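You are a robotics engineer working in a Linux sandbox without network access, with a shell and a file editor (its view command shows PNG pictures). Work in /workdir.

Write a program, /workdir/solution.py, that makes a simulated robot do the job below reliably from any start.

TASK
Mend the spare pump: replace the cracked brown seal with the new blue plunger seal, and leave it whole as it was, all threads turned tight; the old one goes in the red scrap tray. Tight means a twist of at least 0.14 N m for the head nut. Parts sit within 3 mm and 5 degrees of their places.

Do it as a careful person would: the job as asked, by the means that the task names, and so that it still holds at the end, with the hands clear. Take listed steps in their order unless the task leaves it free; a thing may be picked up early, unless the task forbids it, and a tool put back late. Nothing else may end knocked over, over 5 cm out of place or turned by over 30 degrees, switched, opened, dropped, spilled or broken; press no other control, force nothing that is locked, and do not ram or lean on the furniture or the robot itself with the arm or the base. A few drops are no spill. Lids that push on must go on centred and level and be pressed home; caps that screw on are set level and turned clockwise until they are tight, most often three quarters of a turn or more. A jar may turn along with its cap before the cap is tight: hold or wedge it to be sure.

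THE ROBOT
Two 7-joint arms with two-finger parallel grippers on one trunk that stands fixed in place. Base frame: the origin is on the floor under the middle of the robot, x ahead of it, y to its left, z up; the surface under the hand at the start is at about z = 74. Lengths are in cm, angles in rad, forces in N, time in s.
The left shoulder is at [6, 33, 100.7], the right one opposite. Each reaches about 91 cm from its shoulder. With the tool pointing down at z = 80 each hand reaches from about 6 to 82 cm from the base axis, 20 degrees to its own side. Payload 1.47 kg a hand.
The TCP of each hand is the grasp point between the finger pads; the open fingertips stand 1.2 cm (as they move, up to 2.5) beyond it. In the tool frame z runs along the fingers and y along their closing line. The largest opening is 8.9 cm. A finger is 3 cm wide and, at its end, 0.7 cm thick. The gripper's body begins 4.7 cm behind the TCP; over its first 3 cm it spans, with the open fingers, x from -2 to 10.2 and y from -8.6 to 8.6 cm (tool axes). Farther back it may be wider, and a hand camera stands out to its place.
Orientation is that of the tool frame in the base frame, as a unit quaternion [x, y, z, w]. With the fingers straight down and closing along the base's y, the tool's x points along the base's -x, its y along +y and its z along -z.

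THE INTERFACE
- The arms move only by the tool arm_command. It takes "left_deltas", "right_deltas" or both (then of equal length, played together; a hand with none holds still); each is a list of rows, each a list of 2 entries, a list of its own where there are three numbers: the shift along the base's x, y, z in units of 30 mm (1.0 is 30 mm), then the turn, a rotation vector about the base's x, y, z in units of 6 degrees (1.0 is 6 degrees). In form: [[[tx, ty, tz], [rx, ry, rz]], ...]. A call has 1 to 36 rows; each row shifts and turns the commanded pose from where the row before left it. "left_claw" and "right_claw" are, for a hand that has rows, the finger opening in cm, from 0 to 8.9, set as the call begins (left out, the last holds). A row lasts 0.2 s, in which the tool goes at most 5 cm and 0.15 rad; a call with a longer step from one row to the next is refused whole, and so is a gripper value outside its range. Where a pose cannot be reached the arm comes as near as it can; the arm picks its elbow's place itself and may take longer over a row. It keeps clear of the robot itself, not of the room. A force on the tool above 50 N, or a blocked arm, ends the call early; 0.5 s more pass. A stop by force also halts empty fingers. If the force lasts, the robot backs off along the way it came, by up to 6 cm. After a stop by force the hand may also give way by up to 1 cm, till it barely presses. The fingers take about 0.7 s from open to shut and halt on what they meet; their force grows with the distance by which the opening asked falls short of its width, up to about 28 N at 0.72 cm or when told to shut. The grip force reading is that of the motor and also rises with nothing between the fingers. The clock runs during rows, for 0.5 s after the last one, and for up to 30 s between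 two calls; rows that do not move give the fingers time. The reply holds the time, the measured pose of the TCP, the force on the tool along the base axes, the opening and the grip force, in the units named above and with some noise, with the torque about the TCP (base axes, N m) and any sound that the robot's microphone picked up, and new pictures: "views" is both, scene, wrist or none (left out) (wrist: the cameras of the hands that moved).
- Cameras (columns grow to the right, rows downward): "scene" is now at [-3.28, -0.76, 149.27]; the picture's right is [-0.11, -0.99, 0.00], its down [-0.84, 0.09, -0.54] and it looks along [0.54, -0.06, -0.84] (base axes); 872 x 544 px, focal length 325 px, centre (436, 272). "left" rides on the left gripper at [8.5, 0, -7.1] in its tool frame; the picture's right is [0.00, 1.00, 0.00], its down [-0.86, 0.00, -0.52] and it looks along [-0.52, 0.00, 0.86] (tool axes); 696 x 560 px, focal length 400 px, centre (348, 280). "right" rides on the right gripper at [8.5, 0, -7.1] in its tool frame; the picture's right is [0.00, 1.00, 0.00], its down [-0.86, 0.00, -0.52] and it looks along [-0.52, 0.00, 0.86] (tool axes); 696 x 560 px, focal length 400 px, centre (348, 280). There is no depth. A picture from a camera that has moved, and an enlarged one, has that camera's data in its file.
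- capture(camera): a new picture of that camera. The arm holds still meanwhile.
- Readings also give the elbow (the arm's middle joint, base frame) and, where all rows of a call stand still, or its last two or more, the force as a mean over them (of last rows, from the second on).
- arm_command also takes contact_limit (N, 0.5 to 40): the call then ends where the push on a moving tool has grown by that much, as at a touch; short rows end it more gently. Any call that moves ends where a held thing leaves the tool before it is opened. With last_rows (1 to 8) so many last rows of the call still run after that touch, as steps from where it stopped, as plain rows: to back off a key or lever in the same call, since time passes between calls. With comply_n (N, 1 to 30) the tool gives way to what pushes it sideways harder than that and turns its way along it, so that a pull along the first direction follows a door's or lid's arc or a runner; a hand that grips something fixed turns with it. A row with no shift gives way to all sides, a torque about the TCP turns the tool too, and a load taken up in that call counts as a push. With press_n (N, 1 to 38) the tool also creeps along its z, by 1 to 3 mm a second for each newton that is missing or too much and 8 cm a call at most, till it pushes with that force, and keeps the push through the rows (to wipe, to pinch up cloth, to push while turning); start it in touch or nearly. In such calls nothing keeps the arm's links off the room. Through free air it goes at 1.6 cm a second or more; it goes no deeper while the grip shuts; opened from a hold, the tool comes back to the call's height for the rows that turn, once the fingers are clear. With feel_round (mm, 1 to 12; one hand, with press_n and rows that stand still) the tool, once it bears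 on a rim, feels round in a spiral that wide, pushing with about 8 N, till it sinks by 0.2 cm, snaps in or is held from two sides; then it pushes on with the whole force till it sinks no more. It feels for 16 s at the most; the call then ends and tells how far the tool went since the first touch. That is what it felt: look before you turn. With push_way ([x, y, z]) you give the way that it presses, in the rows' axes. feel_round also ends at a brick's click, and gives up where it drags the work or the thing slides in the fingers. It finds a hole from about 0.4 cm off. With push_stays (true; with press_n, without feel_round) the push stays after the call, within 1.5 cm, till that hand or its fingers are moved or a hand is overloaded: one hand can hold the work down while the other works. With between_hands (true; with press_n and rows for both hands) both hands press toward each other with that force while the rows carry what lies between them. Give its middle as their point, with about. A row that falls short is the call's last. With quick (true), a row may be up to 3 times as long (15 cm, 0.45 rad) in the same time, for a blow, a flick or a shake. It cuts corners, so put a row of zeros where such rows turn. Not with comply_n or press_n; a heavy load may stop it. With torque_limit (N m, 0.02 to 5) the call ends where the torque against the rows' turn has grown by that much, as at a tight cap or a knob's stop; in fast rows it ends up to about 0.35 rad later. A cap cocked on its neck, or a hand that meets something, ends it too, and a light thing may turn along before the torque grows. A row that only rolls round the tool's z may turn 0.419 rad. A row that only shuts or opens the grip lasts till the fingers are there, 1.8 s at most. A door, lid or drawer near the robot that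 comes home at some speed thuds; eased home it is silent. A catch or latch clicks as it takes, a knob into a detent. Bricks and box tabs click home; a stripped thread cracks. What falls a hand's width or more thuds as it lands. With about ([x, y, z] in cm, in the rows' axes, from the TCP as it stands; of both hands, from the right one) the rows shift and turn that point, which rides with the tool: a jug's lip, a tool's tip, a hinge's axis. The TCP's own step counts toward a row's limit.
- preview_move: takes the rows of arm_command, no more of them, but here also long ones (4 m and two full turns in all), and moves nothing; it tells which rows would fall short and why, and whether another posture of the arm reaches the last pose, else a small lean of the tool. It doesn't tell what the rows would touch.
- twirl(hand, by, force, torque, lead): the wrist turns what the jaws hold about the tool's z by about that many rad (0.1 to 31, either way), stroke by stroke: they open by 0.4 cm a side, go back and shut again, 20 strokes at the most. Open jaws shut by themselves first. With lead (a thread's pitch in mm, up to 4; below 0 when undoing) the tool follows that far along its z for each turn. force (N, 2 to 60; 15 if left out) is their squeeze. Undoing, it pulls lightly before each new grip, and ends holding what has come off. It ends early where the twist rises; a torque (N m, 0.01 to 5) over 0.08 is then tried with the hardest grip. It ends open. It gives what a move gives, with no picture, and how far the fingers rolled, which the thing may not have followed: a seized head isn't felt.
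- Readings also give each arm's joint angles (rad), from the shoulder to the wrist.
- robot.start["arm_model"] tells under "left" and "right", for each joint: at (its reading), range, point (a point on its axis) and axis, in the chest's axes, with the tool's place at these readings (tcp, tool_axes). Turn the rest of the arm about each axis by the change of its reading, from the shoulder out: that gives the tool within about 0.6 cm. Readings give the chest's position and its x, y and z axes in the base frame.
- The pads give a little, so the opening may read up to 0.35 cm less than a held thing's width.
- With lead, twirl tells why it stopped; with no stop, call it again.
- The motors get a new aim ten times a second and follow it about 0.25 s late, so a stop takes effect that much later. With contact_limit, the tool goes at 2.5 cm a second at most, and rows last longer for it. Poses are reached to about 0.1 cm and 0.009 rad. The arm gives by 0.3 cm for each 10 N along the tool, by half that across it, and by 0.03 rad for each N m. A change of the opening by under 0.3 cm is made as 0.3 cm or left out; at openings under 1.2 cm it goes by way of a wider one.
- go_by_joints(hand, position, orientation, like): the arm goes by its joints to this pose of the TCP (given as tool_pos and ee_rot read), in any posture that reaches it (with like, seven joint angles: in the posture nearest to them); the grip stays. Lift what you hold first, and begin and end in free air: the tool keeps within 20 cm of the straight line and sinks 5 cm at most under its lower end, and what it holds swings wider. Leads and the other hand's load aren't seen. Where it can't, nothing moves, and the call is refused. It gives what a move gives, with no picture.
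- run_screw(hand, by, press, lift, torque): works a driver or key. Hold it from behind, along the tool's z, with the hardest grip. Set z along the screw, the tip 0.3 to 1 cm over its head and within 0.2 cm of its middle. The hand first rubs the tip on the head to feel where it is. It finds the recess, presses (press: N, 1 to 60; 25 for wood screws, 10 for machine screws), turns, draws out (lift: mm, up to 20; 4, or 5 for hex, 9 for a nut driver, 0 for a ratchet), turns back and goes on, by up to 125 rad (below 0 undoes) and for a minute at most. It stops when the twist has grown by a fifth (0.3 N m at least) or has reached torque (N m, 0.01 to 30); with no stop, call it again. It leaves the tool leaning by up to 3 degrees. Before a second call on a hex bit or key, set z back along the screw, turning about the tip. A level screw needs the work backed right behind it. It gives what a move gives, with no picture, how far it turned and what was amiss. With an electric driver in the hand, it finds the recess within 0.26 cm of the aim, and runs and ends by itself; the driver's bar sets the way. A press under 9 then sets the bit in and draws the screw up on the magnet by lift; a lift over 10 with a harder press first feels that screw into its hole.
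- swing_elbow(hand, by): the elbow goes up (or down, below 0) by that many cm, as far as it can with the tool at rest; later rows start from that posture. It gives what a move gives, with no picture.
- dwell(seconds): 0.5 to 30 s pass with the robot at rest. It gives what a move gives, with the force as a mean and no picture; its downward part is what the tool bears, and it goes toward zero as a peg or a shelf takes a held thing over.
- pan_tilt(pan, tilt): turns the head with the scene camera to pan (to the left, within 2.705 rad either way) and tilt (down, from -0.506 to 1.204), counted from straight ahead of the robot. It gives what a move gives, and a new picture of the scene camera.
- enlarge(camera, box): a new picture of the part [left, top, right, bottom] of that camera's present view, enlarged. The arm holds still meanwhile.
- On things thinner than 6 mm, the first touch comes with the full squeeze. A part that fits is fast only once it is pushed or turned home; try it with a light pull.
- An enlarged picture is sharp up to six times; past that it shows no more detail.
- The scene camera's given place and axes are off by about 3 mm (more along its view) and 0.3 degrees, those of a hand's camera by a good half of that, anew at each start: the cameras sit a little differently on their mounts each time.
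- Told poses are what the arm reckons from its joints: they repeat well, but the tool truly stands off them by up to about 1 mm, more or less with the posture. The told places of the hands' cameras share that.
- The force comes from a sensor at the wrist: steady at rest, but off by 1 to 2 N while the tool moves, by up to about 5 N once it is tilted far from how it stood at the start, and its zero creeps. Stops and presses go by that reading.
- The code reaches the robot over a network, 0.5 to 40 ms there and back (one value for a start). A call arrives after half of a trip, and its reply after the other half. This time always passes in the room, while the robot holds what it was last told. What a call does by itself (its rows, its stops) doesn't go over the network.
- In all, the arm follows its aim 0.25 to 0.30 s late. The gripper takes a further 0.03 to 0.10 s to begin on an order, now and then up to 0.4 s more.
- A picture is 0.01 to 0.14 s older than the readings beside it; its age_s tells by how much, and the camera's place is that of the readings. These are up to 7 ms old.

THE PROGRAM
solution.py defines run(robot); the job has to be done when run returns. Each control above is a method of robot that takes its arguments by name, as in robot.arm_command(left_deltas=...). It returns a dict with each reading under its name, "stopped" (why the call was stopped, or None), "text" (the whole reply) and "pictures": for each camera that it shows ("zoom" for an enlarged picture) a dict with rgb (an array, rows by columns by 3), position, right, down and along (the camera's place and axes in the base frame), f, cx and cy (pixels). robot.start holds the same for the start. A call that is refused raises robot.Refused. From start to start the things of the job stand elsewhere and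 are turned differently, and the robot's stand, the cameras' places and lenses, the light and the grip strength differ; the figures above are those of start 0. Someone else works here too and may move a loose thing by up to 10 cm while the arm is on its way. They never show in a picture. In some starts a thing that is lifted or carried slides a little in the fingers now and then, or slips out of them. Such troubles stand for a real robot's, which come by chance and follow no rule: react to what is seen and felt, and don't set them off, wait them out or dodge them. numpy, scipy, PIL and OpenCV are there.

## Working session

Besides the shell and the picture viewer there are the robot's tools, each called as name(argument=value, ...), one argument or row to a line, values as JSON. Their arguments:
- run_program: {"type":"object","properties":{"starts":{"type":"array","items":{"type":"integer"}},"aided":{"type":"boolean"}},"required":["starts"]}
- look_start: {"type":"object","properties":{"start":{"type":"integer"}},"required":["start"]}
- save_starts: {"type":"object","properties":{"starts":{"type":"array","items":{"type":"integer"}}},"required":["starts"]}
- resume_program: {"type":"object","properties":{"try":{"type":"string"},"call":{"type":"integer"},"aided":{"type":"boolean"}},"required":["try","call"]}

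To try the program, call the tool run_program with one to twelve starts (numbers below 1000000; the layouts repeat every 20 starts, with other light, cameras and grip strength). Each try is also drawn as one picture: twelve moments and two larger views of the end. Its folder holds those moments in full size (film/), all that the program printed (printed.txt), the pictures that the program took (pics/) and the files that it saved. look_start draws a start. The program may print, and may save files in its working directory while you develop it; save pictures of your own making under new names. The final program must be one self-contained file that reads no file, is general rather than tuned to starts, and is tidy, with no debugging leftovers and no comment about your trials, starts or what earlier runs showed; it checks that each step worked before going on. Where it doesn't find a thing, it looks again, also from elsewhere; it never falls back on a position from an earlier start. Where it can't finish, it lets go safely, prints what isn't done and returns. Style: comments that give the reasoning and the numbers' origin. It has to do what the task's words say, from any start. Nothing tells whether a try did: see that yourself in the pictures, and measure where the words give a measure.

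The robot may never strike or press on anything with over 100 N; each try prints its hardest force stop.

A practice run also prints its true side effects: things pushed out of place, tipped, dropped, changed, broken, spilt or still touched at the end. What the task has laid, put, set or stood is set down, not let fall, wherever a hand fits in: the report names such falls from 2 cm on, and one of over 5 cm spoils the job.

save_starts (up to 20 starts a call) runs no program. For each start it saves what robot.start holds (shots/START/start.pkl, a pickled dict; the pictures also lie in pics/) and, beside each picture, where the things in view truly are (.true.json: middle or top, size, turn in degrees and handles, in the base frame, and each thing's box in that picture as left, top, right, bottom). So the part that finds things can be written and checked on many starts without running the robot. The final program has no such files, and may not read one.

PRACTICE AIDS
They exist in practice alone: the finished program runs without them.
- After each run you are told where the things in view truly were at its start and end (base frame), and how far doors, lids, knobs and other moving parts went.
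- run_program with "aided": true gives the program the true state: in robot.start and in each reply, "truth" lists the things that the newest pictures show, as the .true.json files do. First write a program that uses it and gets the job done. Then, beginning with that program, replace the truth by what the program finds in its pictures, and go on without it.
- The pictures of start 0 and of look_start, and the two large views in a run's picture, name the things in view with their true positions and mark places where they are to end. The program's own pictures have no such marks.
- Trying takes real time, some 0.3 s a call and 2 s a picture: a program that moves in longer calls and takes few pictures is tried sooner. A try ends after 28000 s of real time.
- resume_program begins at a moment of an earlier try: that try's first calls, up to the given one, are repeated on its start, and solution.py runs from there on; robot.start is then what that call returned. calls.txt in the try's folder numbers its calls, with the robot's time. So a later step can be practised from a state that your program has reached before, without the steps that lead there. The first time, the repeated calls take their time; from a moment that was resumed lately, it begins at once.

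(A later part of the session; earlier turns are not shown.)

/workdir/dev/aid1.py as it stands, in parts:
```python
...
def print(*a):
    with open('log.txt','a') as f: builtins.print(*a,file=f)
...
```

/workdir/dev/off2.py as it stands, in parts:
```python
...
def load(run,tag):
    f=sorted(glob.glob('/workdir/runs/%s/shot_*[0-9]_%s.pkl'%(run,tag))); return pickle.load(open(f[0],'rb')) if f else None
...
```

```bash
cd /workdir && sed -n 1,58p src/p2_vision.py; cat src/p3_things.py
```

```text
# ------------------------------------------------------------------------------------ vision

class View:
    """A picture with its camera's pose (axes right, down, along) and that camera's colour for grey."""

    def __init__(self, picture, white=1.0, camera=None):
        self.rgb, self.white = np.asarray(picture['rgb'], np.float32), white
        told = np.array([picture['right'], picture['down'], picture['along']], float).T
        self.camera = camera or Pose(picture['position'], told)
        # The told centre counts from the first pixel's corner, OpenCV from its middle.
        self.f, self.centre = picture['f'], np.array([picture['cx'], picture['cy']]) - 0.5
        self.smooth = cv2.GaussianBlur(self.rgb, (0, 0), 0.7)
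        self.clear = np.ones(self.rgb.shape[:2], np.uint8)
        # Products of the colour slopes, relative to the brightness so that dark and light count alike.
        blurred = cv2.GaussianBlur(self.rgb, (0, 0), 1.2)
        level = norm(blurred, axis=2, keepdims=True) + 40
        gx, gy = (cv2.Sobel(blurred, cv2.CV_32F, k, 1 - k, scale=0.125) / level for k in (1, 0))
        self.slopes = np.dstack([(gx * gx).sum(2), (gx * gy).sum(2), (gy * gy).sum(2)])

    def project(self, points):
        local = self.camera.local(points)
        return self.centre + self.f * local[..., :2] / np.maximum(local[..., 2:], 0.1)

    def on_level(self, pixel, z):
        ray = self.camera.R @ np.append((pixel - self.centre) / self.f, 1)
        return self.camera.at + ray * (z - self.camera.at[2]) / min(ray[2], -1e-3)

    def pixel_size(self, point):
        return max(self.camera.local(point)[2], 1.0) / self.f

    def shows(self, points):
        return sample(self.clear, self.project(points)) > 0

    def hide(self, corners):
        cv2.fillConvexPoly(self.clear, cv2.convexHull(self.project(corners).round().astype(np.int32)), 0)

    def shares(self, rgb):
        """Red, green and blue as shares of their sum, without the camera's cast."""
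        rgb = rgb / self.white + 4  # the 4 keeps the grain in black parts from looking coloured
        return np.moveaxis(rgb / rgb.sum(-1, keepdims=True), -1, 0)

    def outline(self, shape, pose):
        """A shape's visible edge points, some 3 px apart: in space, in the picture, and their normals."""
        spacing = 2 * self.pixel_size(pose.at)
        points, ways = edge_points(shape, pose.local(self.camera.at), spacing)
        points, ways = pose.place(points), ways @ pose.R.T
        pixels = self.project(points)
        tangent = (self.project(points + 0.01 * spacing * ways) - pixels) * 100
        length = norm(tangent, axis=1) + 1e-9
        # An edge that runs toward the camera counts only for as much as it shows.
        keep = (np.diff(np.cumsum(length) // 3, prepend=0) > 0) & self.shows(points)
        return points[keep], pixels[keep], (tangent[:, ::-1] * [1, -1] / length[:, None])[keep]


def sample(image, pixels):
    """The image at these places; zero outside it."""
    if pixels.size == 0:
        return np.zeros(pixels.shape[:-1] + image.shape[2:])
# -------------------------------------------------------------------------------- the things
# Sizes were measured in the hand cameras' pictures. Each model has its origin in the middle of
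# its foot and its length along x.

PLATE = 0.8          # top of the pump's base plate
DECK = 7.8           # top of the crankcase over the table; seals and seal case stand on it
PLUNGERS = (-2.1, 2.1)
PLUNGER_TOP = 1.9    # over the deck, as are the next two
HEAD_TOP = 5.2
STUD_TOP = 6.5
STUDS = (-5.6, 5.6)
THREAD = 0.75        # a nut rises this far from its seat before it is free
PITCH = 1.25         # mm
HANDLE = 9.43        # middle of the wrench's handle over the mouth of its socket
STAND_FLOOR, STAND_TOP = 0.35, 2.75
TRAY_FLOOR = 0.4


def is_blue(r, g, b):
    return (b > 0.43) & (r < 0.27)


def is_red(r, g, b):
    return (r > 0.5) & (g < 0.25)


def is_brown(r, g, b):
    return (r > 0.41) & (g > 0.25) & (b < 0.29)


def is_brass(r, g, b):
    return (b < 0.24) & (g > 0.34)


def is_steel(r, g, b):
    return np.maximum(abs(r - 1 / 3), abs(b - 1 / 3)) < 0.06


# A way to take a thing: a point of it, its width there, the hand's yaw and lean, how far off the
# pads' middle (toward the camera) the point comes, how much wider than the thing the fingers open,
# and how unwelcome that way is.
Grip = collections.namedtuple('Grip', 'point width yaw lean edge spare cost', defaults=(0, 0, 1.8, 0))


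def with_makeshifts(grips):
    """Add leaning, off-centre and narrow grips, which reach a part that has fallen next to a wall."""
    ways = itertools.product(grips, (0, 8, -8, 16, -16, 25, -25), (0, 0.7, -0.7, 1.2, -1.2), (1.8, 0.8))
    return grips + [grip._replace(lean=lean, edge=edge, spare=spare,
                                  cost=grip.cost + 1.5 + abs(lean) / 50 + abs(edge) / 2 + 2 * (grip.spare - spare))
                    for grip, lean, edge, spare in ways]


class Thing:
    """Something on the bench, and where it was last seen.

    `size` is its length, width and height, `period` the turn after which it looks the same (0 if
    round). `skin` are points on it that have its `colour`. `columns` are the blocks that a hand
    has to keep off: x, y, length, width and top. On its `shelves` (heights) a fallen part can lie.
    """

    def __init__(self, name, shape, size, period, colour=None, skin=None, columns=None, shelves=()):
        self.name, self.shape, self.size, self.period = name, shape, np.array(size), period
        self.colour, self.skin, self.shelves = colour, skin, shelves
        self.squeeze, self.held_shape = 0.0, shape  # the opening to ask for to hold it, and its shape then
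        self.give = 0.45  # how much under its width the opening may then read
        self.columns = columns or [(0, 0, *size)]
        self.small = max(size) < 3
        self.centre = UP * size[2] / 2
        self.corners = np.concatenate([part.corners for part in shape])
        self.pose, self.lost = None, True  # while it is lost, its pose is a guess

    @property
    def middle(self):
        return self.pose.place(self.centre)

    @property
    def lying(self):
        return self.pose.tilt > 45

    def fallen_attitudes(self):
        return []

    def postures(self, foot):
        """The ways it can rest with its skin over a point. The steps move its ends by a few pixels."""
        attitudes = [turn(yaw) for yaw in np.arange(0, self.period or 1, min(15, 60 / self.size[0]))]
        if self.pose:  # at the start all things stand upright
            attitudes += self.fallen_attitudes()
        return [Pose(foot - np.append((R @ self.skin.mean(0))[:2], (self.corners @ R[2]).min()), R) for R in attitudes]

    def grips(self):
        """Across its width; high enough to keep the fingertips 7 mm off what it stands on."""
        return [Grip(self.pose.place(UP * 1.45), self.size[1], self.pose.yaw + about) for about in (0, 180)]

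    def would_stand(self, pose):
        """Whether it ends upright if it is let go in that attitude."""
        return pose.R[2, 2] > math.cos(math.radians(4))

    def has_colour(self, view, pose):
        if self.colour is None:
            return True
        skin = pose.place(self.skin)
        rgb = sample(view.smooth, view.project(skin[view.shows(skin)]))
        return len(rgb) > 0 and np.mean(self.colour(*view.shares(rgb))) > 0.5

    def doubt(self, view, pose):
        """What speaks against a fit, apart from its edges and colour; on the scale of its `match`."""
        return 0.0


class Ring(Thing):
    """A nut or a seal: small, and alike at both ends."""

    def fallen_attitudes(self):
        return [turn(yaw, 90) for yaw in range(0, 180, 15)]

    def grips(self):
        middle, width = self.middle, self.size[1]
        if self.lying:
            # Best across its axis, by the corner of the fingers that is lowest when it is stood up.
            axis = heading(self.pose.R[:, 2])
            grips = [Grip(middle, width, axis + about, edge=-0.7) for about in (0, 180)]
            # Any other way at least gets it out into the open.
            for yaw in (axis + 90, axis - 90, *range(0, 360, 15)):
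                span = np.ptp(self.pose.place(self.corners) @ turn(yaw)[:, 1])
                grips.append(Grip(middle, span, yaw, cost=3 if abs(wrap(yaw - axis, 90)) > 5 else 1.5))
            return with_makeshifts(grips)
        # The jaws turn a nut that they meet a little off its flats.
        turns = [(about, abs(wrap(about - 30, self.period or 15))) for about in range(0, 360, 15)]
        return with_makeshifts([Grip(middle, width, self.pose.yaw + about, cost=off / 10)
                                for about, off in turns if off < 20])

    def would_stand(self, pose):
        return pose.tilt < 30


class Nut(Ring):
    def doubt(self, view, pose):
        """Many a grey corner has a nut's outline; but it doesn't stand alone, and has no dark bore."""
        doubt = clutter(view, view.outline(self.shape, pose)[1], pose.place(self.centre), 1.5)
        sight = pose.local(view.camera.at) - self.centre
        if abs(sight[2]) > 0.35 * norm(sight):
            end = self.size[2] * (sight[2] > 0)
            bore, face = (sample(view.smooth, view.project(pose.place(ring(r, end)))).mean() for r in (0.2, 0.56))
            doubt += 0.5 * (bore > 0.8 * face)
        return doubt


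class Wrench(Thing):
    def fallen_attitudes(self):
        """Flat on the table, with one end up on a rim, or propped on its socket and an end of its handle."""
        return [turn(yaw, *tilt) for tilt in ((0, 90), (0, 75), (0, 105), (72.5, 0)) for yaw in range(0, 360, 6)]

    def grips(self):
        """After a fall. The first one lets the hand stand it up; the others just get it out."""
        place, shaft = self.pose.place, heading(-self.pose.R[:, 2])
        if not self.lying:
            return with_makeshifts([Grip(place([x, 0, HANDLE]), 1.6, self.pose.yaw + about, cost=abs(x) / 2)
                                    for x in (0, -2.8, 2.8) for about in (0, 180)])
        if abs(self.pose.R[2, 0]) > 0.7:  # propped
            return with_makeshifts([Grip(place(UP * HANDLE), 1.6, shaft + 90 - 90 * side, 25 * side, 0.7 * side)
                                    for side in (1, -1)])
        grips = [Grip(place(UP * 6), 1.0, shaft, lean=25, edge=0.7)]
        for about in (0, 180):
            grips += [Grip(place(UP * z), width, shaft + about, cost=2) for z, width in ((5.3, 1.0), (1.1, 2.14))]
            grips += [Grip(place([x, 0, HANDLE]), 1.75, self.pose.yaw + about, cost=3) for x in (-2.8, 2.8)]
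        return with_makeshifts(grips)


def new_nut():
    shape = [prism(ring(0.758, 0, sides=6), 0, 1.6, [ring(0.42, 0)], Faceted)]
    return Nut('a head nut', shape, (1.31, 1.31, 1.6), 60, is_steel, ring(0.5, 1.2))


def seal_shape(stretch=(1, 1, 1)):
    outside, bore = ([ring(radius, z) * stretch for z in (0, 1.08)] for radius in (1.08, 0.64))
    return [Solid(*outside, rims=bore)]


def new_seal(name, colour):
    seal = Ring(name, seal_shape(), (2.15, 2.15, 1.1), 0, colour, ring(0.85, 0.9))
    seal.give = 1.2  # the full grip squashes it flat
    return seal


def new_stack():
    """The seal case with the brass head on it; the valves between them stay in when both are lifted."""
    shape = [prism(oblong(13.56, 4.24, 0.37, 0), 0, 3.2),
             prism(oblong(13.24, 3.19, 0.3, 0), 3.2, HEAD_TOP, [ring(0.49, 0, (x, 0)) for x in STUDS])]
    shape += [Solid(ring(1.015, HEAD_TOP, (x, 0), 6), ring(1.015, HEAD_TOP + 0.43, (x, 0), 6)) for x in PLUNGERS]
    return Thing('the head with the seal case', shape, (13.6, 4.2, HEAD_TOP), 180, is_brass,
                 oblong(9, 2, 0.9, HEAD_TOP), [(0, 0, 13.6, 4.2, HEAD_TOP), (0, 0, 6.2, 2, HEAD_TOP + 0.5)], [HEAD_TOP])


def new_pump(stack):
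    """Base plate, crankcase and motor, as first seen: with the stack on it."""
    motor = Solid(*[ring(4.43, x, (0, 5.43))[:, [2, 0, 1]] for x in (11, 23.6)])
    shape = [prism(oblong(33.5, 12.3, 0.1, 0, (7.75, 0)), 0, 0.65), prism(oblong(15.2, 7.7, 0.8, 0), 0.65, DECK), motor]
    shape += [Solid(part.corners + UP * DECK) for part in stack.shape[:2]]
    columns = [(7.75, 0, 33.5, 12.3, PLATE), (0, 0, 15.2, 8, DECK), (8.5, 0, 2, 6, 8.4)]
    columns += [(16.5, 0, 14.3, width, top) for width, top in ((8.9, 8), (7.2, 9.3), (4.4, 10))]  # the round motor
    columns += [(x, 0, 1, 1, DECK + STUD_TOP) for x in STUDS]
    columns += [(x, 0, 2.2, 2.2, DECK + PLUNGER_TOP) for x in PLUNGERS]
    return Thing('the pump', shape, (15, 12, 13), 360, is_brass, stack.skin + UP * DECK, columns, [PLATE, DECK])


def new_tray():
    rim = oblong(12, 10, 0.78, 2.45)
    shape = [Solid(oblong(12, 10, 0.78, 0), rim, rims=[rim])]
    walls = [(x, 0, 0.5, 10, 2.6) for x in (-5.75, 5.75)] + [(0, y, 12, 0.5, 2.6) for y in (-4.75, 4.75)]
    return Thing('the red scrap tray', shape, (12, 10, 2.6), 180, is_red, oblong(10, 8, 3, 1.5),
                 [(0, 0, 12, 10, TRAY_FLOOR)] + walls, [TRAY_FLOOR])


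def new_wrench():
    rounding = [(0.52 * (1 - math.cos(a)), 0.52 * (1 - math.sin(a))) for a in np.radians([0, 22, 45, 68, 90])]
    handle = [oblong(8 - 2 * inward, 1.65 - 2 * inward, 0.521 - inward, HANDLE + side * (0.9 - lower))
              for side in (1, -1) for inward, lower in rounding]
    collar = Solid(ring(0.55, 7.35), ring(0.75, 8), ring(0.78, 8.7))
    neck = ring(0.49, 3.05)
    socket = Solid(ring(1.07, 0), ring(1.07, 2.2), neck, rims=[neck])
    shape = [Solid(*handle), collar, Solid(neck, ring(0.49, 7.4)), socket]
    return Wrench('the tee wrench', shape, (8, 2.2, 10.3), 180, is_blue, oblong(6, 0.4, 0.1, HANDLE))


def new_stand():
    shape = [prism(oblong(6, 6, 0.2, 0), 0, STAND_TOP, [ring(1.18, 0)])]
    return Thing('the wrench stand', shape, (6, 6, STAND_TOP), 90)


def new_leaflet():
    """An A3 board that leans back by 30 degrees on a prop; the origin is under its lower edge."""
    board = [np.array([[x, back + 15 * rise, 26.5 * rise] for x in (-21, 21) for rise in (0, 1)]) for back in (0, 0.3)]
    backs = [0, 0.25, 0.5, 0.75, 1, 1.5, *range(2, 16)]
    steps = [(0, (20 + y) / 2, 42, 20 - y, 26.5 * beyond / 15) for y, beyond in zip(backs, backs[1:])]
    return Thing('the leaflet', [Solid(*board)], (42, 20, 26.5), 360, columns=steps)


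PLUNGER_SHAPE = [Solid(ring(0.6, 0), ring(0.6, PLUNGER_TOP - 0.25), ring(0.45, PLUNGER_TOP))]

# The rubber pad and the steel tip of each wide-open finger, in the tool's frame.
FINGER_SHAPE = [Solid(*[oblong(length, width, corner, side * y, (tip - length / 2, 0.05))[:, [1, 2, 0]] for y in faces])
                for side in (1, -1)
                for length, width, corner, tip, faces in ((4.0, 2.935, 0.29, 1.095, (4.452, 4.567)),
                                                          (1.8, 3.416, 0.37, 1.071, (4.567, 5.048)))]


def box_points(low, high, spacing):
    """A grid of points over the faces of a box."""
    lines = [np.linspace(a, b, math.ceil(abs(b - a) / spacing) + 1) for a, b in zip(low, high)]
    grid = np.stack(np.meshgrid(*lines), -1).reshape(-1, 3)
    return grid[((grid == low) | (grid == high)).any(1)]


class Room:
    """The bench as upright blocks: what a hand has to keep off, and what a part can lie on."""

    def __init__(self, things, pump):
        self.pump, rows = pump, []
        for thing in things:
            if thing.pose is not None and thing.small:
                rows.append([*thing.middle[:2], 0, *[max(thing.size) / 2] * 2, thing.middle[2] + max(thing.size) / 2])
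            elif thing.pose is not None:
                for x, y, length, width, top in thing.columns:
                    at = thing.pose.place([x, y, top])
                    rows.append([*at[:2], math.radians(thing.pose.yaw), length / 2, width / 2, at[2]])
        self.levels = [TABLE] + [thing.pose.at[2] + z for thing in things if thing.pose for z in thing.shelves]
        self.x, self.y, self.yaw, self.half_length, self.half_width, self.top = np.reshape(rows, (-1, 6)).T

    def _beside(self, points):
        """The level distance from each point to each block."""
        dx, dy = points[:, :1] - self.x, points[:, 1:2] - self.y
        c, s = np.cos(self.yaw), np.sin(self.yaw)
        along, across = abs(c * dx + s * dy) - self.half_length, abs(c * dy - s * dx) - self.half_width
        return np.hypot(along.clip(0), across.clip(0))

    def floor(self, points, margin=0.0):
        """The height of what is under each point, or within `margin` of being so."""
        return np.where(self._beside(np.atleast_2d(points)) <= margin, self.top, TABLE).max(1, initial=TABLE)

    def bears(self, spot, level):
        """Whether a part can lie at a spot on that level. The table's edges are reckoned from the pump."""
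        x, y, _ = self.pump.pose.local(spot)
        return -50 < x < 58 and -28 < y < 25 and abs(self.floor(spot)[0] - level) < 0.01

    def gap(self, points, level):
        """How near the points come to any block that stands out over a level."""
        gaps = np.hypot(self._beside(points), (points[:, 2:] - self.top).clip(0))
        return gaps[:, self.top > level + 0.1].min(initial=99)

    def hides(self, point, eye):
        sight = point + np.linspace(0, 1, 200)[:, None] * (eye - point)
        return (self.floor(sight) > sight[:, 2] + 0.5).any()


LEVEL_PLAY = (0.3, 0.3, 0.005, 0.01, 0.01, 8)  # of a thing that rests on something level
LOOSE_PLAY = (0.3, 0.3, 0.2, 3, 3, 8)          # of a long one that has fallen, perhaps across something


def settle(view, thing, poses, radius):
    """Fit a resting thing near one of the poses; None if it isn't there."""
    found = []
    for _, group in itertools.groupby(poses, lambda pose: round(pose.R[2, 2], 1)):
        rough = scan(view, thing.shape, list(group), radius)
        if rough.match < 0.2:
            continue
        middle = rough.place(thing.centre)
        if not thing.small:  # from close by, a degree moves its ends by several pixels
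            turned = [Pose(middle, turn(step) @ rough.R).carrying(Pose(-thing.centre))
                      for step in np.arange(-3, 3.1, 0.5)]
            rough = scan(view, thing.shape, turned, 0.35)
        play = LOOSE_PLAY if rough.tilt > 45 and not thing.small else LEVEL_PLAY
        pose = (fit if thing.small else fit_long)(view, thing.shape, rough, play, pivot=middle)
        if pose.match > 0.45 and thing.has_colour(view, pose):
            pose.match -= thing.doubt(view, pose)
            found.append(pose)
    return max((pose for pose in found if pose.match > 0.45), key=lambda pose: pose.match, default=None)


def search(view, thing, room, near, within):
    """Look for a thing all over a picture, no farther than `within` from the point `near`."""
    if thing.colour is not is_steel:
        marks = patches(view, thing.colour)
    else:  # without a colour to go by, it takes some ten pixels to tell it
        size = max(thing.size) / view.pixel_size(near)
        marks = specks(view, min(size, 40)) if size > 10 else []
    skin, seeds = thing.skin.mean(0), []
    for (pixel, extent), level in itertools.product(marks, room.levels if thing.small else [TABLE]):
        spot = view.on_level(pixel, level + skin[2])
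        sight = view.camera.at - spot
        if norm((spot - near)[:2]) < within and 0.4 < extent * view.pixel_size(spot) / max(thing.size) < 2.5:
            visible = sight[2] > 0.4 * norm(sight) and not room.hides(spot, view.camera.at)
            if not thing.small or (visible and room.bears(spot, level)):
                seeds.append((norm((spot - near)[:2]), pixel, level))
    found = []
    for _, pixel, level in sorted(seeds, key=lambda seed: seed[0])[:30]:
        poses = thing.postures(UP * level)
        for pose in poses:
            pose.at += view.on_level(pixel, pose.place(skin)[2]) - pose.place(skin)
        found.append(settle(view, thing, poses, max(1.3, thing.size[0] / 5)))
    return max(filter(None, found), key=lambda pose: pose.match, default=None)
```

run_program(
  starts=[700,701,702,703,704,705,706,707,708,709],
)

```text
start 700: the program ran to its end; ended at 1061 s after 354 calls; force stops 0; side effects: none; picture: runs/085_start700/film.png
truly, at the start (base frame, cm): blue plunger seal middle [39.6, 17.8, 74.5], turned -154.0 degrees; seal case middle [56.5, 15.0, 83.4], turned -90.0 degrees; brass pump head middle [56.5, 15.0, 86.2], turned -90.0 degrees; head nut middle [56.5, 20.6, 87.8], turned -90.0 degrees; head nut middle [56.5, 9.4, 87.8], turned -90.0 degrees; red scrap tray top [39.8, -14.2, 74.4], turned -171.0 degrees; tee socket wrench middle [57.0, -18.0, 79.5], turned -90.0 degrees; red scrap tray middle [39.8, -14.2, 75.3], turned -171.0 degrees
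truly, at the end (base frame, cm): seal case middle [56.5, 15.0, 83.4], turned -90.0 degrees; brass pump head middle [56.5, 15.0, 86.2], turned -90.0 degrees; head nut middle [56.5, 20.6, 87.8], turned -117.0 degrees; head nut middle [56.5, 9.4, 87.8], turned -179.0 degrees; cracked brown seal middle [39.9, -14.2, 74.9], turned -89.0 degrees; red scrap tray top [39.8, -14.2, 74.4], turned -171.0 degrees
The pump is mended.

start 701: the program ran to its end; ended at 1089 s after 377 calls; force stops 0; side effects: none; picture: runs/085_start701/film.png
truly, at the start (base frame, cm): blue plunger seal middle [50.5, -11.0, 74.5], turned 66.0 degrees; seal case middle [61.5, 0.0, 83.4], turned -90.0 degrees; brass pump head middle [61.5, 0.0, 86.2], turned -90.0 degrees; head nut middle [61.5, 5.6, 87.8], turned -90.0 degrees; head nut middle [61.5, -5.6, 87.8], turned -90.0 degrees; red scrap tray top [46.0, -36.0, 74.4], turned -90.0 degrees; red scrap tray middle [46.0, -36.0, 75.3], turned -90.0 degrees; tee socket wrench middle [62.0, -33.0, 79.5], turned -90.0 degrees
truly, at the end (base frame, cm): seal case middle [61.5, 0.0, 83.4], turned -90.0 degrees; brass pump head middle [61.5, 0.0, 86.2], turned -90.0 degrees; head nut middle [61.5, 5.6, 87.8], turned -115.0 degrees; head nut middle [61.5, -5.6, 87.8], turned -177.0 degrees; cracked brown seal middle [46.1, -36.1, 74.9], turned -125.0 degrees; red scrap tray top [46.0, -36.0, 74.4], turned -90.0 degrees; red scrap tray middle [46.0, -36.0, 75.3], turned -90.0 degrees
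The pump is mended.

start 702: the program ran to its end; ended at 1064 s after 362 calls; force stops 0; side effects: none; picture: runs/085_start702/film.png
truly, at the start (base frame, cm): blue plunger seal middle [42.0, -14.4, 74.5], turned -37.0 degrees; seal case middle [56.5, 10.0, 83.4], turned -90.0 degrees; brass pump head middle [56.5, 10.0, 86.2], turned -90.0 degrees; head nut middle [56.5, 15.6, 87.8], turned -90.0 degrees; head nut middle [56.5, 4.4, 87.8], turned -90.0 degrees; red scrap tray top [41.8, 7.3, 74.4], turned 47.0 degrees; tee socket wrench middle [57.0, -23.0, 79.5], turned -90.0 degrees; red scrap tray middle [41.8, 7.3, 75.3], turned 47.0 degrees
truly, at the end (base frame, cm): seal case middle [56.5, 10.0, 83.4], turned -90.0 degrees; brass pump head middle [56.5, 10.0, 86.2], turned -90.0 degrees; head nut middle [56.5, 15.6, 87.8], turned -107.0 degrees; head nut middle [56.5, 4.4, 87.8], turned -110.0 degrees; cracked brown seal middle [41.9, 7.3, 74.9], turned -89.0 degrees; red scrap tray top [41.8, 7.3, 74.4], turned 47.0 degrees
The pump is mended.

start 703: the program ran to its end; ended at 1043 s after 342 calls; force stops 0; side effects: none; picture: runs/085_start703/film.png
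truly, at the start (base frame, cm): blue plunger seal middle [50.8, 8.1, 74.5], turned 165.0 degrees; seal case middle [61.5, 15.0, 83.4], turned -90.0 degrees; brass pump head middle [61.5, 15.0, 86.2], turned -90.0 degrees; head nut middle [61.5, 20.6, 87.8], turned -90.0 degrees; head nut middle [61.5, 9.4, 87.8], turned -90.0 degrees; red scrap tray top [46.0, -21.0, 74.4], turned -90.0 degrees; red scrap tray middle [46.0, -21.0, 75.3], turned -90.0 degrees; tee socket wrench middle [62.0, -18.0, 79.5], turned -90.0 degrees
truly, at the end (base frame, cm): seal case middle [61.6, 15.0, 83.4], turned -90.0 degrees; brass pump head middle [61.6, 15.0, 86.2], turned -90.0 degrees; head nut middle [61.5, 20.6, 87.8], turned -53.0 degrees; head nut middle [61.5, 9.4, 87.8], turned -112.0 degrees; cracked brown seal middle [46.1, -21.0, 74.9], turned -89.0 degrees; red scrap tray top [46.0, -21.0, 74.4], turned -90.0 degrees
The pump is mended.

start 704: the program ran to its end; ended at 1024 s after 333 calls; force stops 0; side effects: none; picture: runs/085_start704/film.png
truly, at the start (base frame, cm): blue plunger seal middle [22.3, -8.7, 74.5], turned -116.0 degrees; seal case middle [46.5, 5.0, 83.4], turned -90.0 degrees; brass pump head middle [46.5, 5.0, 86.2], turned -90.0 degrees; head nut middle [46.5, 10.6, 87.8], turned -90.0 degrees; head nut middle [46.5, -0.6, 87.8], turned -90.0 degrees; red scrap tray top [34.2, -26.2, 74.4], turned 150.0 degrees; tee socket wrench middle [47.0, -28.0, 79.5], turned -90.0 degrees; red scrap tray middle [34.2, -26.2, 75.3], turned 150.0 degrees; pump leaflet middle [73.8, 7.8, 87.3], turned -85.0 degrees
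truly, at the end (base frame, cm): seal case middle [46.5, 5.0, 83.4], turned -90.0 degrees; brass pump head middle [46.5, 5.0, 86.2], turned -90.0 degrees; head nut middle [46.5, 10.6, 87.8], turned -113.0 degrees; head nut middle [46.5, -0.6, 87.8], turned -175.0 degrees; cracked brown seal middle [34.2, -26.2, 74.9], turned -87.0 degrees; red scrap tray top [34.2, -26.2, 74.4], turned 150.0 degrees; tee socket wrench middle [47.0, -28.1, 79.5], turned -90.0 degrees; red scrap tray middle [34.2, -26.2, 75.3], turned 150.0 degrees
The pump is mended.

start 705: the program ran to its end; ended at 1046 s after 333 calls; force stops 0; side effects: none; picture: runs/085_start705/film.png
truly, at the start (base frame, cm): blue plunger seal middle [28.8, -17.5, 74.5], turned 115.0 degrees; seal case middle [46.5, 5.0, 83.4], turned -90.0 degrees; brass pump head middle [46.5, 5.0, 86.2], turned -90.0 degrees; head nut middle [46.5, 10.6, 87.8], turned -90.0 degrees; head nut middle [46.5, -0.6, 87.8], turned -90.0 degrees; red scrap tray top [31.0, -31.0, 74.4], turned -90.0 degrees; tee socket wrench middle [47.0, -28.0, 79.5], turned -90.0 degrees; red scrap tray middle [31.0, -31.0, 75.3], turned -90.0 degrees
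truly, at the end (base frame, cm): seal case middle [46.5, 5.0, 83.4], turned -90.0 degrees; brass pump head middle [46.5, 5.0, 86.2], turned -90.0 degrees; head nut middle [46.5, 10.6, 87.8], turned -109.0 degrees; head nut middle [46.5, -0.6, 87.8], turned -172.0 degrees; cracked brown seal middle [31.1, -31.0, 74.9], turned -90.0 degrees; red scrap tray top [31.0, -31.0, 74.4], turned -90.0 degrees; red scrap tray middle [31.0, -31.0, 75.3], turned -90.0 degrees; tee socket wrench middle [47.0, -28.0, 79.5], turned -90.0 degrees
The pump is mended.

start 706: the program ran to its end; ended at 1075 s after 366 calls; force stops 0; side effects: none; picture: runs/085_start706/film.png
truly, at the start (base frame, cm): blue plunger seal middle [40.1, -15.2, 74.5], turned 161.0 degrees; seal case middle [51.5, 5.0, 83.4], turned -90.0 degrees; brass pump head middle [51.5, 5.0, 86.2], turned -90.0 degrees; head nut middle [51.5, 10.6, 87.8], turned -90.0 degrees; head nut middle [51.5, -0.6, 87.8], turned -90.0 degrees; red scrap tray top [36.0, -31.0, 74.4], turned -90.0 degrees; tee socket wrench middle [52.0, -28.0, 79.5], turned -90.0 degrees; red scrap tray middle [36.0, -31.0, 75.3], turned -90.0 degrees
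truly, at the end (base frame, cm): seal case middle [51.5, 5.0, 83.4], turned -90.0 degrees; brass pump head middle [51.5, 5.0, 86.2], turned -90.0 degrees; head nut middle [51.5, 10.6, 87.8], turned -110.0 degrees; head nut middle [51.5, -0.6, 87.8], turned -169.0 degrees; cracked brown seal middle [36.0, -31.2, 74.9], turned -118.0 degrees; red scrap tray top [36.0, -31.0, 74.4], turned -90.0 degrees; red scrap tray middle [36.0, -31.0, 75.3], turned -90.0 degrees; tee socket wrench middle [52.0, -28.1, 79.5], turned -90.0 degrees
The pump is mended.

start 707: the program ran to its end; ended at 1052 s after 365 calls; force stops 0; side effects: none; picture: runs/085_start707/film.png
truly, at the start (base frame, cm): blue plunger seal middle [35.7, -8.6, 74.5], turned -90.0 degrees; seal case middle [46.5, 10.0, 83.4], turned -90.0 degrees; brass pump head middle [46.5, 10.0, 86.2], turned -90.0 degrees; head nut middle [46.5, 15.6, 87.8], turned -90.0 degrees; head nut middle [46.5, 4.4, 87.8], turned -90.0 degrees; red scrap tray top [31.8, -21.3, 74.4], turned -129.0 degrees; tee socket wrench middle [47.0, -23.0, 79.5], turned -90.0 degrees; red scrap tray middle [31.8, -21.3, 75.3], turned -129.0 degrees
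truly, at the end (base frame, cm): seal case middle [46.5, 10.0, 83.4], turned -90.0 degrees; brass pump head middle [46.5, 10.0, 86.2], turned -90.0 degrees; head nut middle [46.5, 15.6, 87.8], turned -113.0 degrees; head nut middle [46.5, 4.4, 87.8], turned -167.0 degrees; cracked brown seal middle [32.2, -21.0, 74.9], turned -89.0 degrees; red scrap tray top [31.8, -21.3, 74.4], turned -129.0 degrees; tee socket wrench middle [47.0, -23.0, 79.5], turned -91.0 degrees; red scrap tray middle [31.8, -21.3, 75.3], turned -129.0 degrees
The pump is mended.

start 708: the program ran to its end; ended at 1022 s after 344 calls; force stops 0; side effects: none; picture: runs/085_start708/film.png
truly, at the start (base frame, cm): blue plunger seal middle [60.2, 5.2, 74.5], turned -82.0 degrees; seal case middle [51.5, 0.0, 83.4], turned -90.0 degrees; brass pump head middle [51.5, 0.0, 86.2], turned -90.0 degrees; head nut middle [51.5, 5.6, 87.8], turned -90.0 degrees; head nut middle [51.5, -5.6, 87.8], turned -90.0 degrees; red scrap tray top [32.7, -31.8, 74.4], turned 60.0 degrees; tee socket wrench middle [52.0, -33.0, 79.5], turned -90.0 degrees; red scrap tray middle [32.7, -31.8, 75.3], turned 60.0 degrees; pump leaflet middle [76.3, 5.8, 87.3], turned -84.0 degrees
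truly, at the end (base frame, cm): seal case middle [51.5, 0.0, 83.4], turned -90.0 degrees; brass pump head middle [51.5, 0.0, 86.2], turned -90.0 degrees; head nut middle [51.5, 5.6, 87.8], turned -112.0 degrees; head nut middle [51.5, -5.6, 87.8], turned -168.0 degrees; cracked brown seal middle [32.8, -31.7, 74.9], turned -91.0 degrees; red scrap tray top [32.7, -31.8, 74.4], turned 60.0 degrees; red scrap tray middle [32.7, -31.8, 75.3], turned 60.0 degrees; tee socket wrench middle [52.0, -33.0, 79.5], turned -90.0 degrees
The pump is mended.

start 709: the program ran to its end; ended at 1040 s after 330 calls; force stops 0; side effects: none; picture: runs/085_start709/film.png
truly, at the start (base frame, cm): blue plunger seal middle [43.7, -8.1, 74.5], turned -177.0 degrees; seal case middle [61.5, 10.0, 83.4], turned -90.0 degrees; brass pump head middle [61.5, 10.0, 86.2], turned -90.0 degrees; head nut middle [61.5, 15.6, 87.8], turned -90.0 degrees; head nut middle [61.5, 4.4, 87.8], turned -90.0 degrees; red scrap tray top [45.6, -19.3, 74.4], turned -146.0 degrees; red scrap tray middle [45.6, -19.3, 75.3], turned -146.0 degrees; tee socket wrench middle [62.0, -23.0, 79.5], turned -90.0 degrees
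truly, at the end (base frame, cm): seal case middle [61.5, 9.9, 83.4], turned -90.0 degrees; brass pump head middle [61.5, 10.0, 86.2], turned -91.0 degrees; head nut middle [61.5, 15.6, 87.8], turned -108.0 degrees; head nut middle [61.5, 4.4, 87.8], turned -171.0 degrees; cracked brown seal middle [45.7, -19.3, 74.9], turned -89.0 degrees; red scrap tray top [45.6, -19.3, 74.4], turned -146.0 degrees
The pump is mended.
```

```bash
cd /workdir && cp solution.py dev/solution_085.py; ls runs/085_start700 runs/085_start700/film; head -12 runs/085_start700/calls.txt | cut -c1-220; for d in runs/085_start*; do echo $d $(grep -ciE 'left the tool|thud|slip' $d/calls.txt) $(cat $d/printed.txt | tail -1); done
```

```text
runs/085_start700:
calls.txt
film
film.png
pics
printed.txt
solution.py

runs/085_start700/film:
00_0s.png
01_18s.png
02_30s.png
03_174s.png
04_229s.png
05_393s.png
06_437s.png
07_512s.png
08_642s.png
09_835s.png
10_951s.png
11_1061s.png
1 2.1 s go_by_joints
2 4.2 s go_by_joints
3 5.2 s pan_tilt
4 9.0 s preview_move
5 12.5 s arm_command
6 13.5 s dwell
7 13.5 s capture
8 13.9 s preview_move
9 17.5 s arm_command
10 17.6 s preview_move
11 20.9 s arm_command
12 21.9 s dwell
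runs/085_start700 0 The pump is mended.
runs/085_start701 0 The pump is mended.
runs/085_start702 0 The pump is mended.
runs/085_start703 0 The pump is mended.
runs/085_start704 0 The pump is mended.
runs/085_start705 0 The pump is mended.
runs/085_start706 0 The pump is mended.
runs/085_start707 0 The pump is mended.
runs/085_start708 0 The pump is mended.
runs/085_start709 0 The pump is mended.
```

View /workdir/runs/085_start701/film.png

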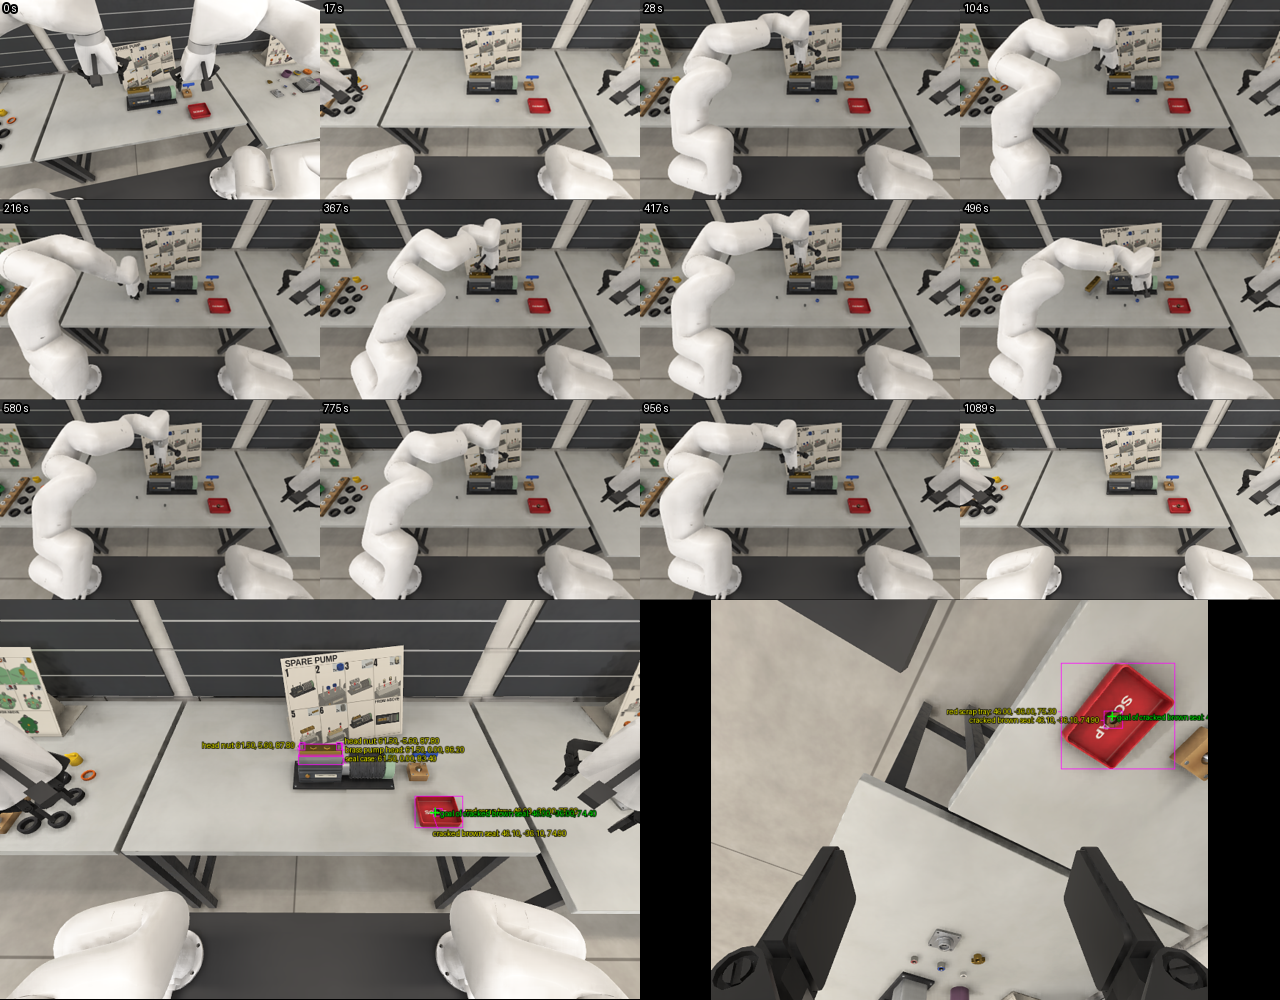

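```bash
cd /workdir && cat > dev/endcheck.py <<'E'
# endcheck.py 085: per try, the last close-up of a plunger and the last view of the stand; plus a list of looks
import sys,glob,json,re,numpy as np
from PIL import Image,ImageDraw
runs=sorted(glob.glob('/workdir/runs/%s_start*'%sys.argv[1])); W,H=250,200
im=Image.new('RGB',(W*6,H*((len(runs)+2)//3)))
for i,d in enumerate(runs):
    pics=sorted(glob.glob(d+'/pics/*.json')); J={p:json.load(open(p)) for p in pics}
    z=[p for p in pics if 'zoom' in p]; hz=np.array([J[p]['position'][2] for p in z])
    pl=[p for p,h in zip(z,hz) if 97.4<h<98.6][-1]
    last=[p for p in pics if 'right' in p][-1]
    for k,p in enumerate((pl,last)):
        t=Image.open(p[:-4]+'png').convert('RGB').resize((W,H)); ImageDraw.Draw(t).text((3,3),d[-3:]+' '+p.split('/')[-1][:-5],fill='yellow'); im.paste(t,((i%3*2+k)*W,i//3*H))
    print(d[-3:],len(pics),''.join(p.split('_')[-1][0] for p in pics))
im.save('/tmp/a.png')
E
python3 dev/endcheck.py 085
```

```text
700 35 lrssrllzzzzlzzllllzlzlllllzllzrrrrr
701 39 lrssrllzzzzlzzrrllzlzlllllllllzllzrrrrr
702 39 lrssrllzzzzlzzllllzlzlllllllllzllzrrrrr
703 35 lrssrllzzzzlzzllllzlzlllllzllzrrrrr
704 35 lrssrllzzzzlzzllllzlzlllllzllzrrrrr
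705 35 lrssrllzzzzlzzllllzlzlllllzllzrrrrr
706 38 lrssrllzzzzlzzrrlllllzlzlllllzllzrrrrr
707 39 lrssrllzzzzlzzllllzlzlllllllllzllzrrrrr
708 37 lrssrllllzzzzlzzllllzlzlllllzllzrrrrr
709 35 lrssrllzzzzlzzllllzlzlllllzllzrrrrr
```

View /tmp/a.png

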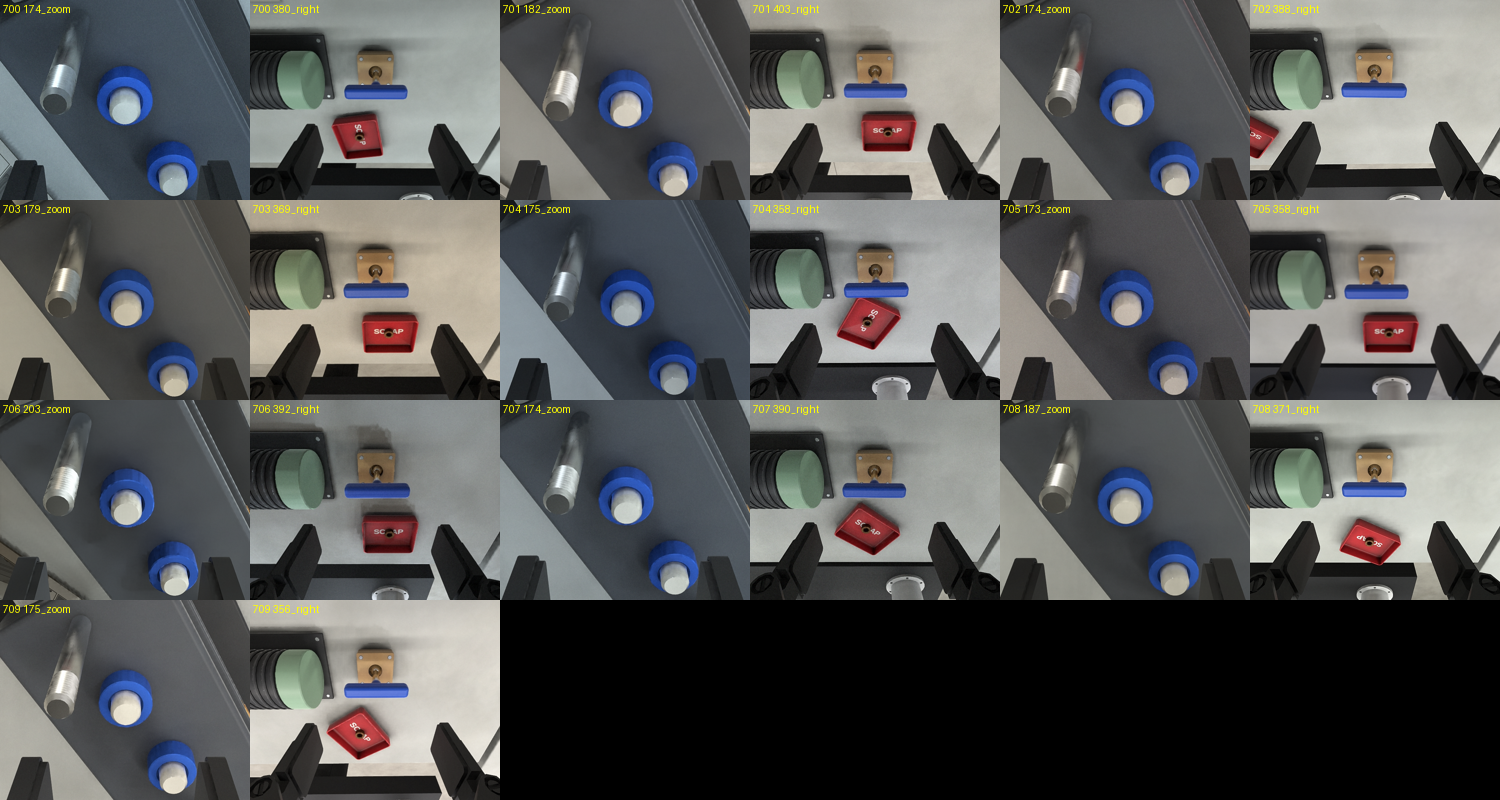

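```bash
cd /workdir && python3 - <<'E'
import glob,json
from PIL import Image,ImageDraw
W,H=174,140
rows=[('701',20,30),('702',20,30),('707',20,30),('706',13,23),('708',4,14)]
im=Image.new('RGB',(W*10,H*len(rows)))
for r,(s,a,b) in enumerate(rows):
    pics=sorted(glob.glob('runs/085_start%s/pics/*.png'%s))[a:b]
    for k,p in enumerate(pics):
        t=Image.open(p).convert('RGB').resize((W,H)); ImageDraw.Draw(t).text((3,3),s+' '+p.split('/')[-1][:-4],fill='yellow'); im.paste(t,(k*W,r*H))
im.save('/tmp/a.png')
E
```

```text
(no output)
```

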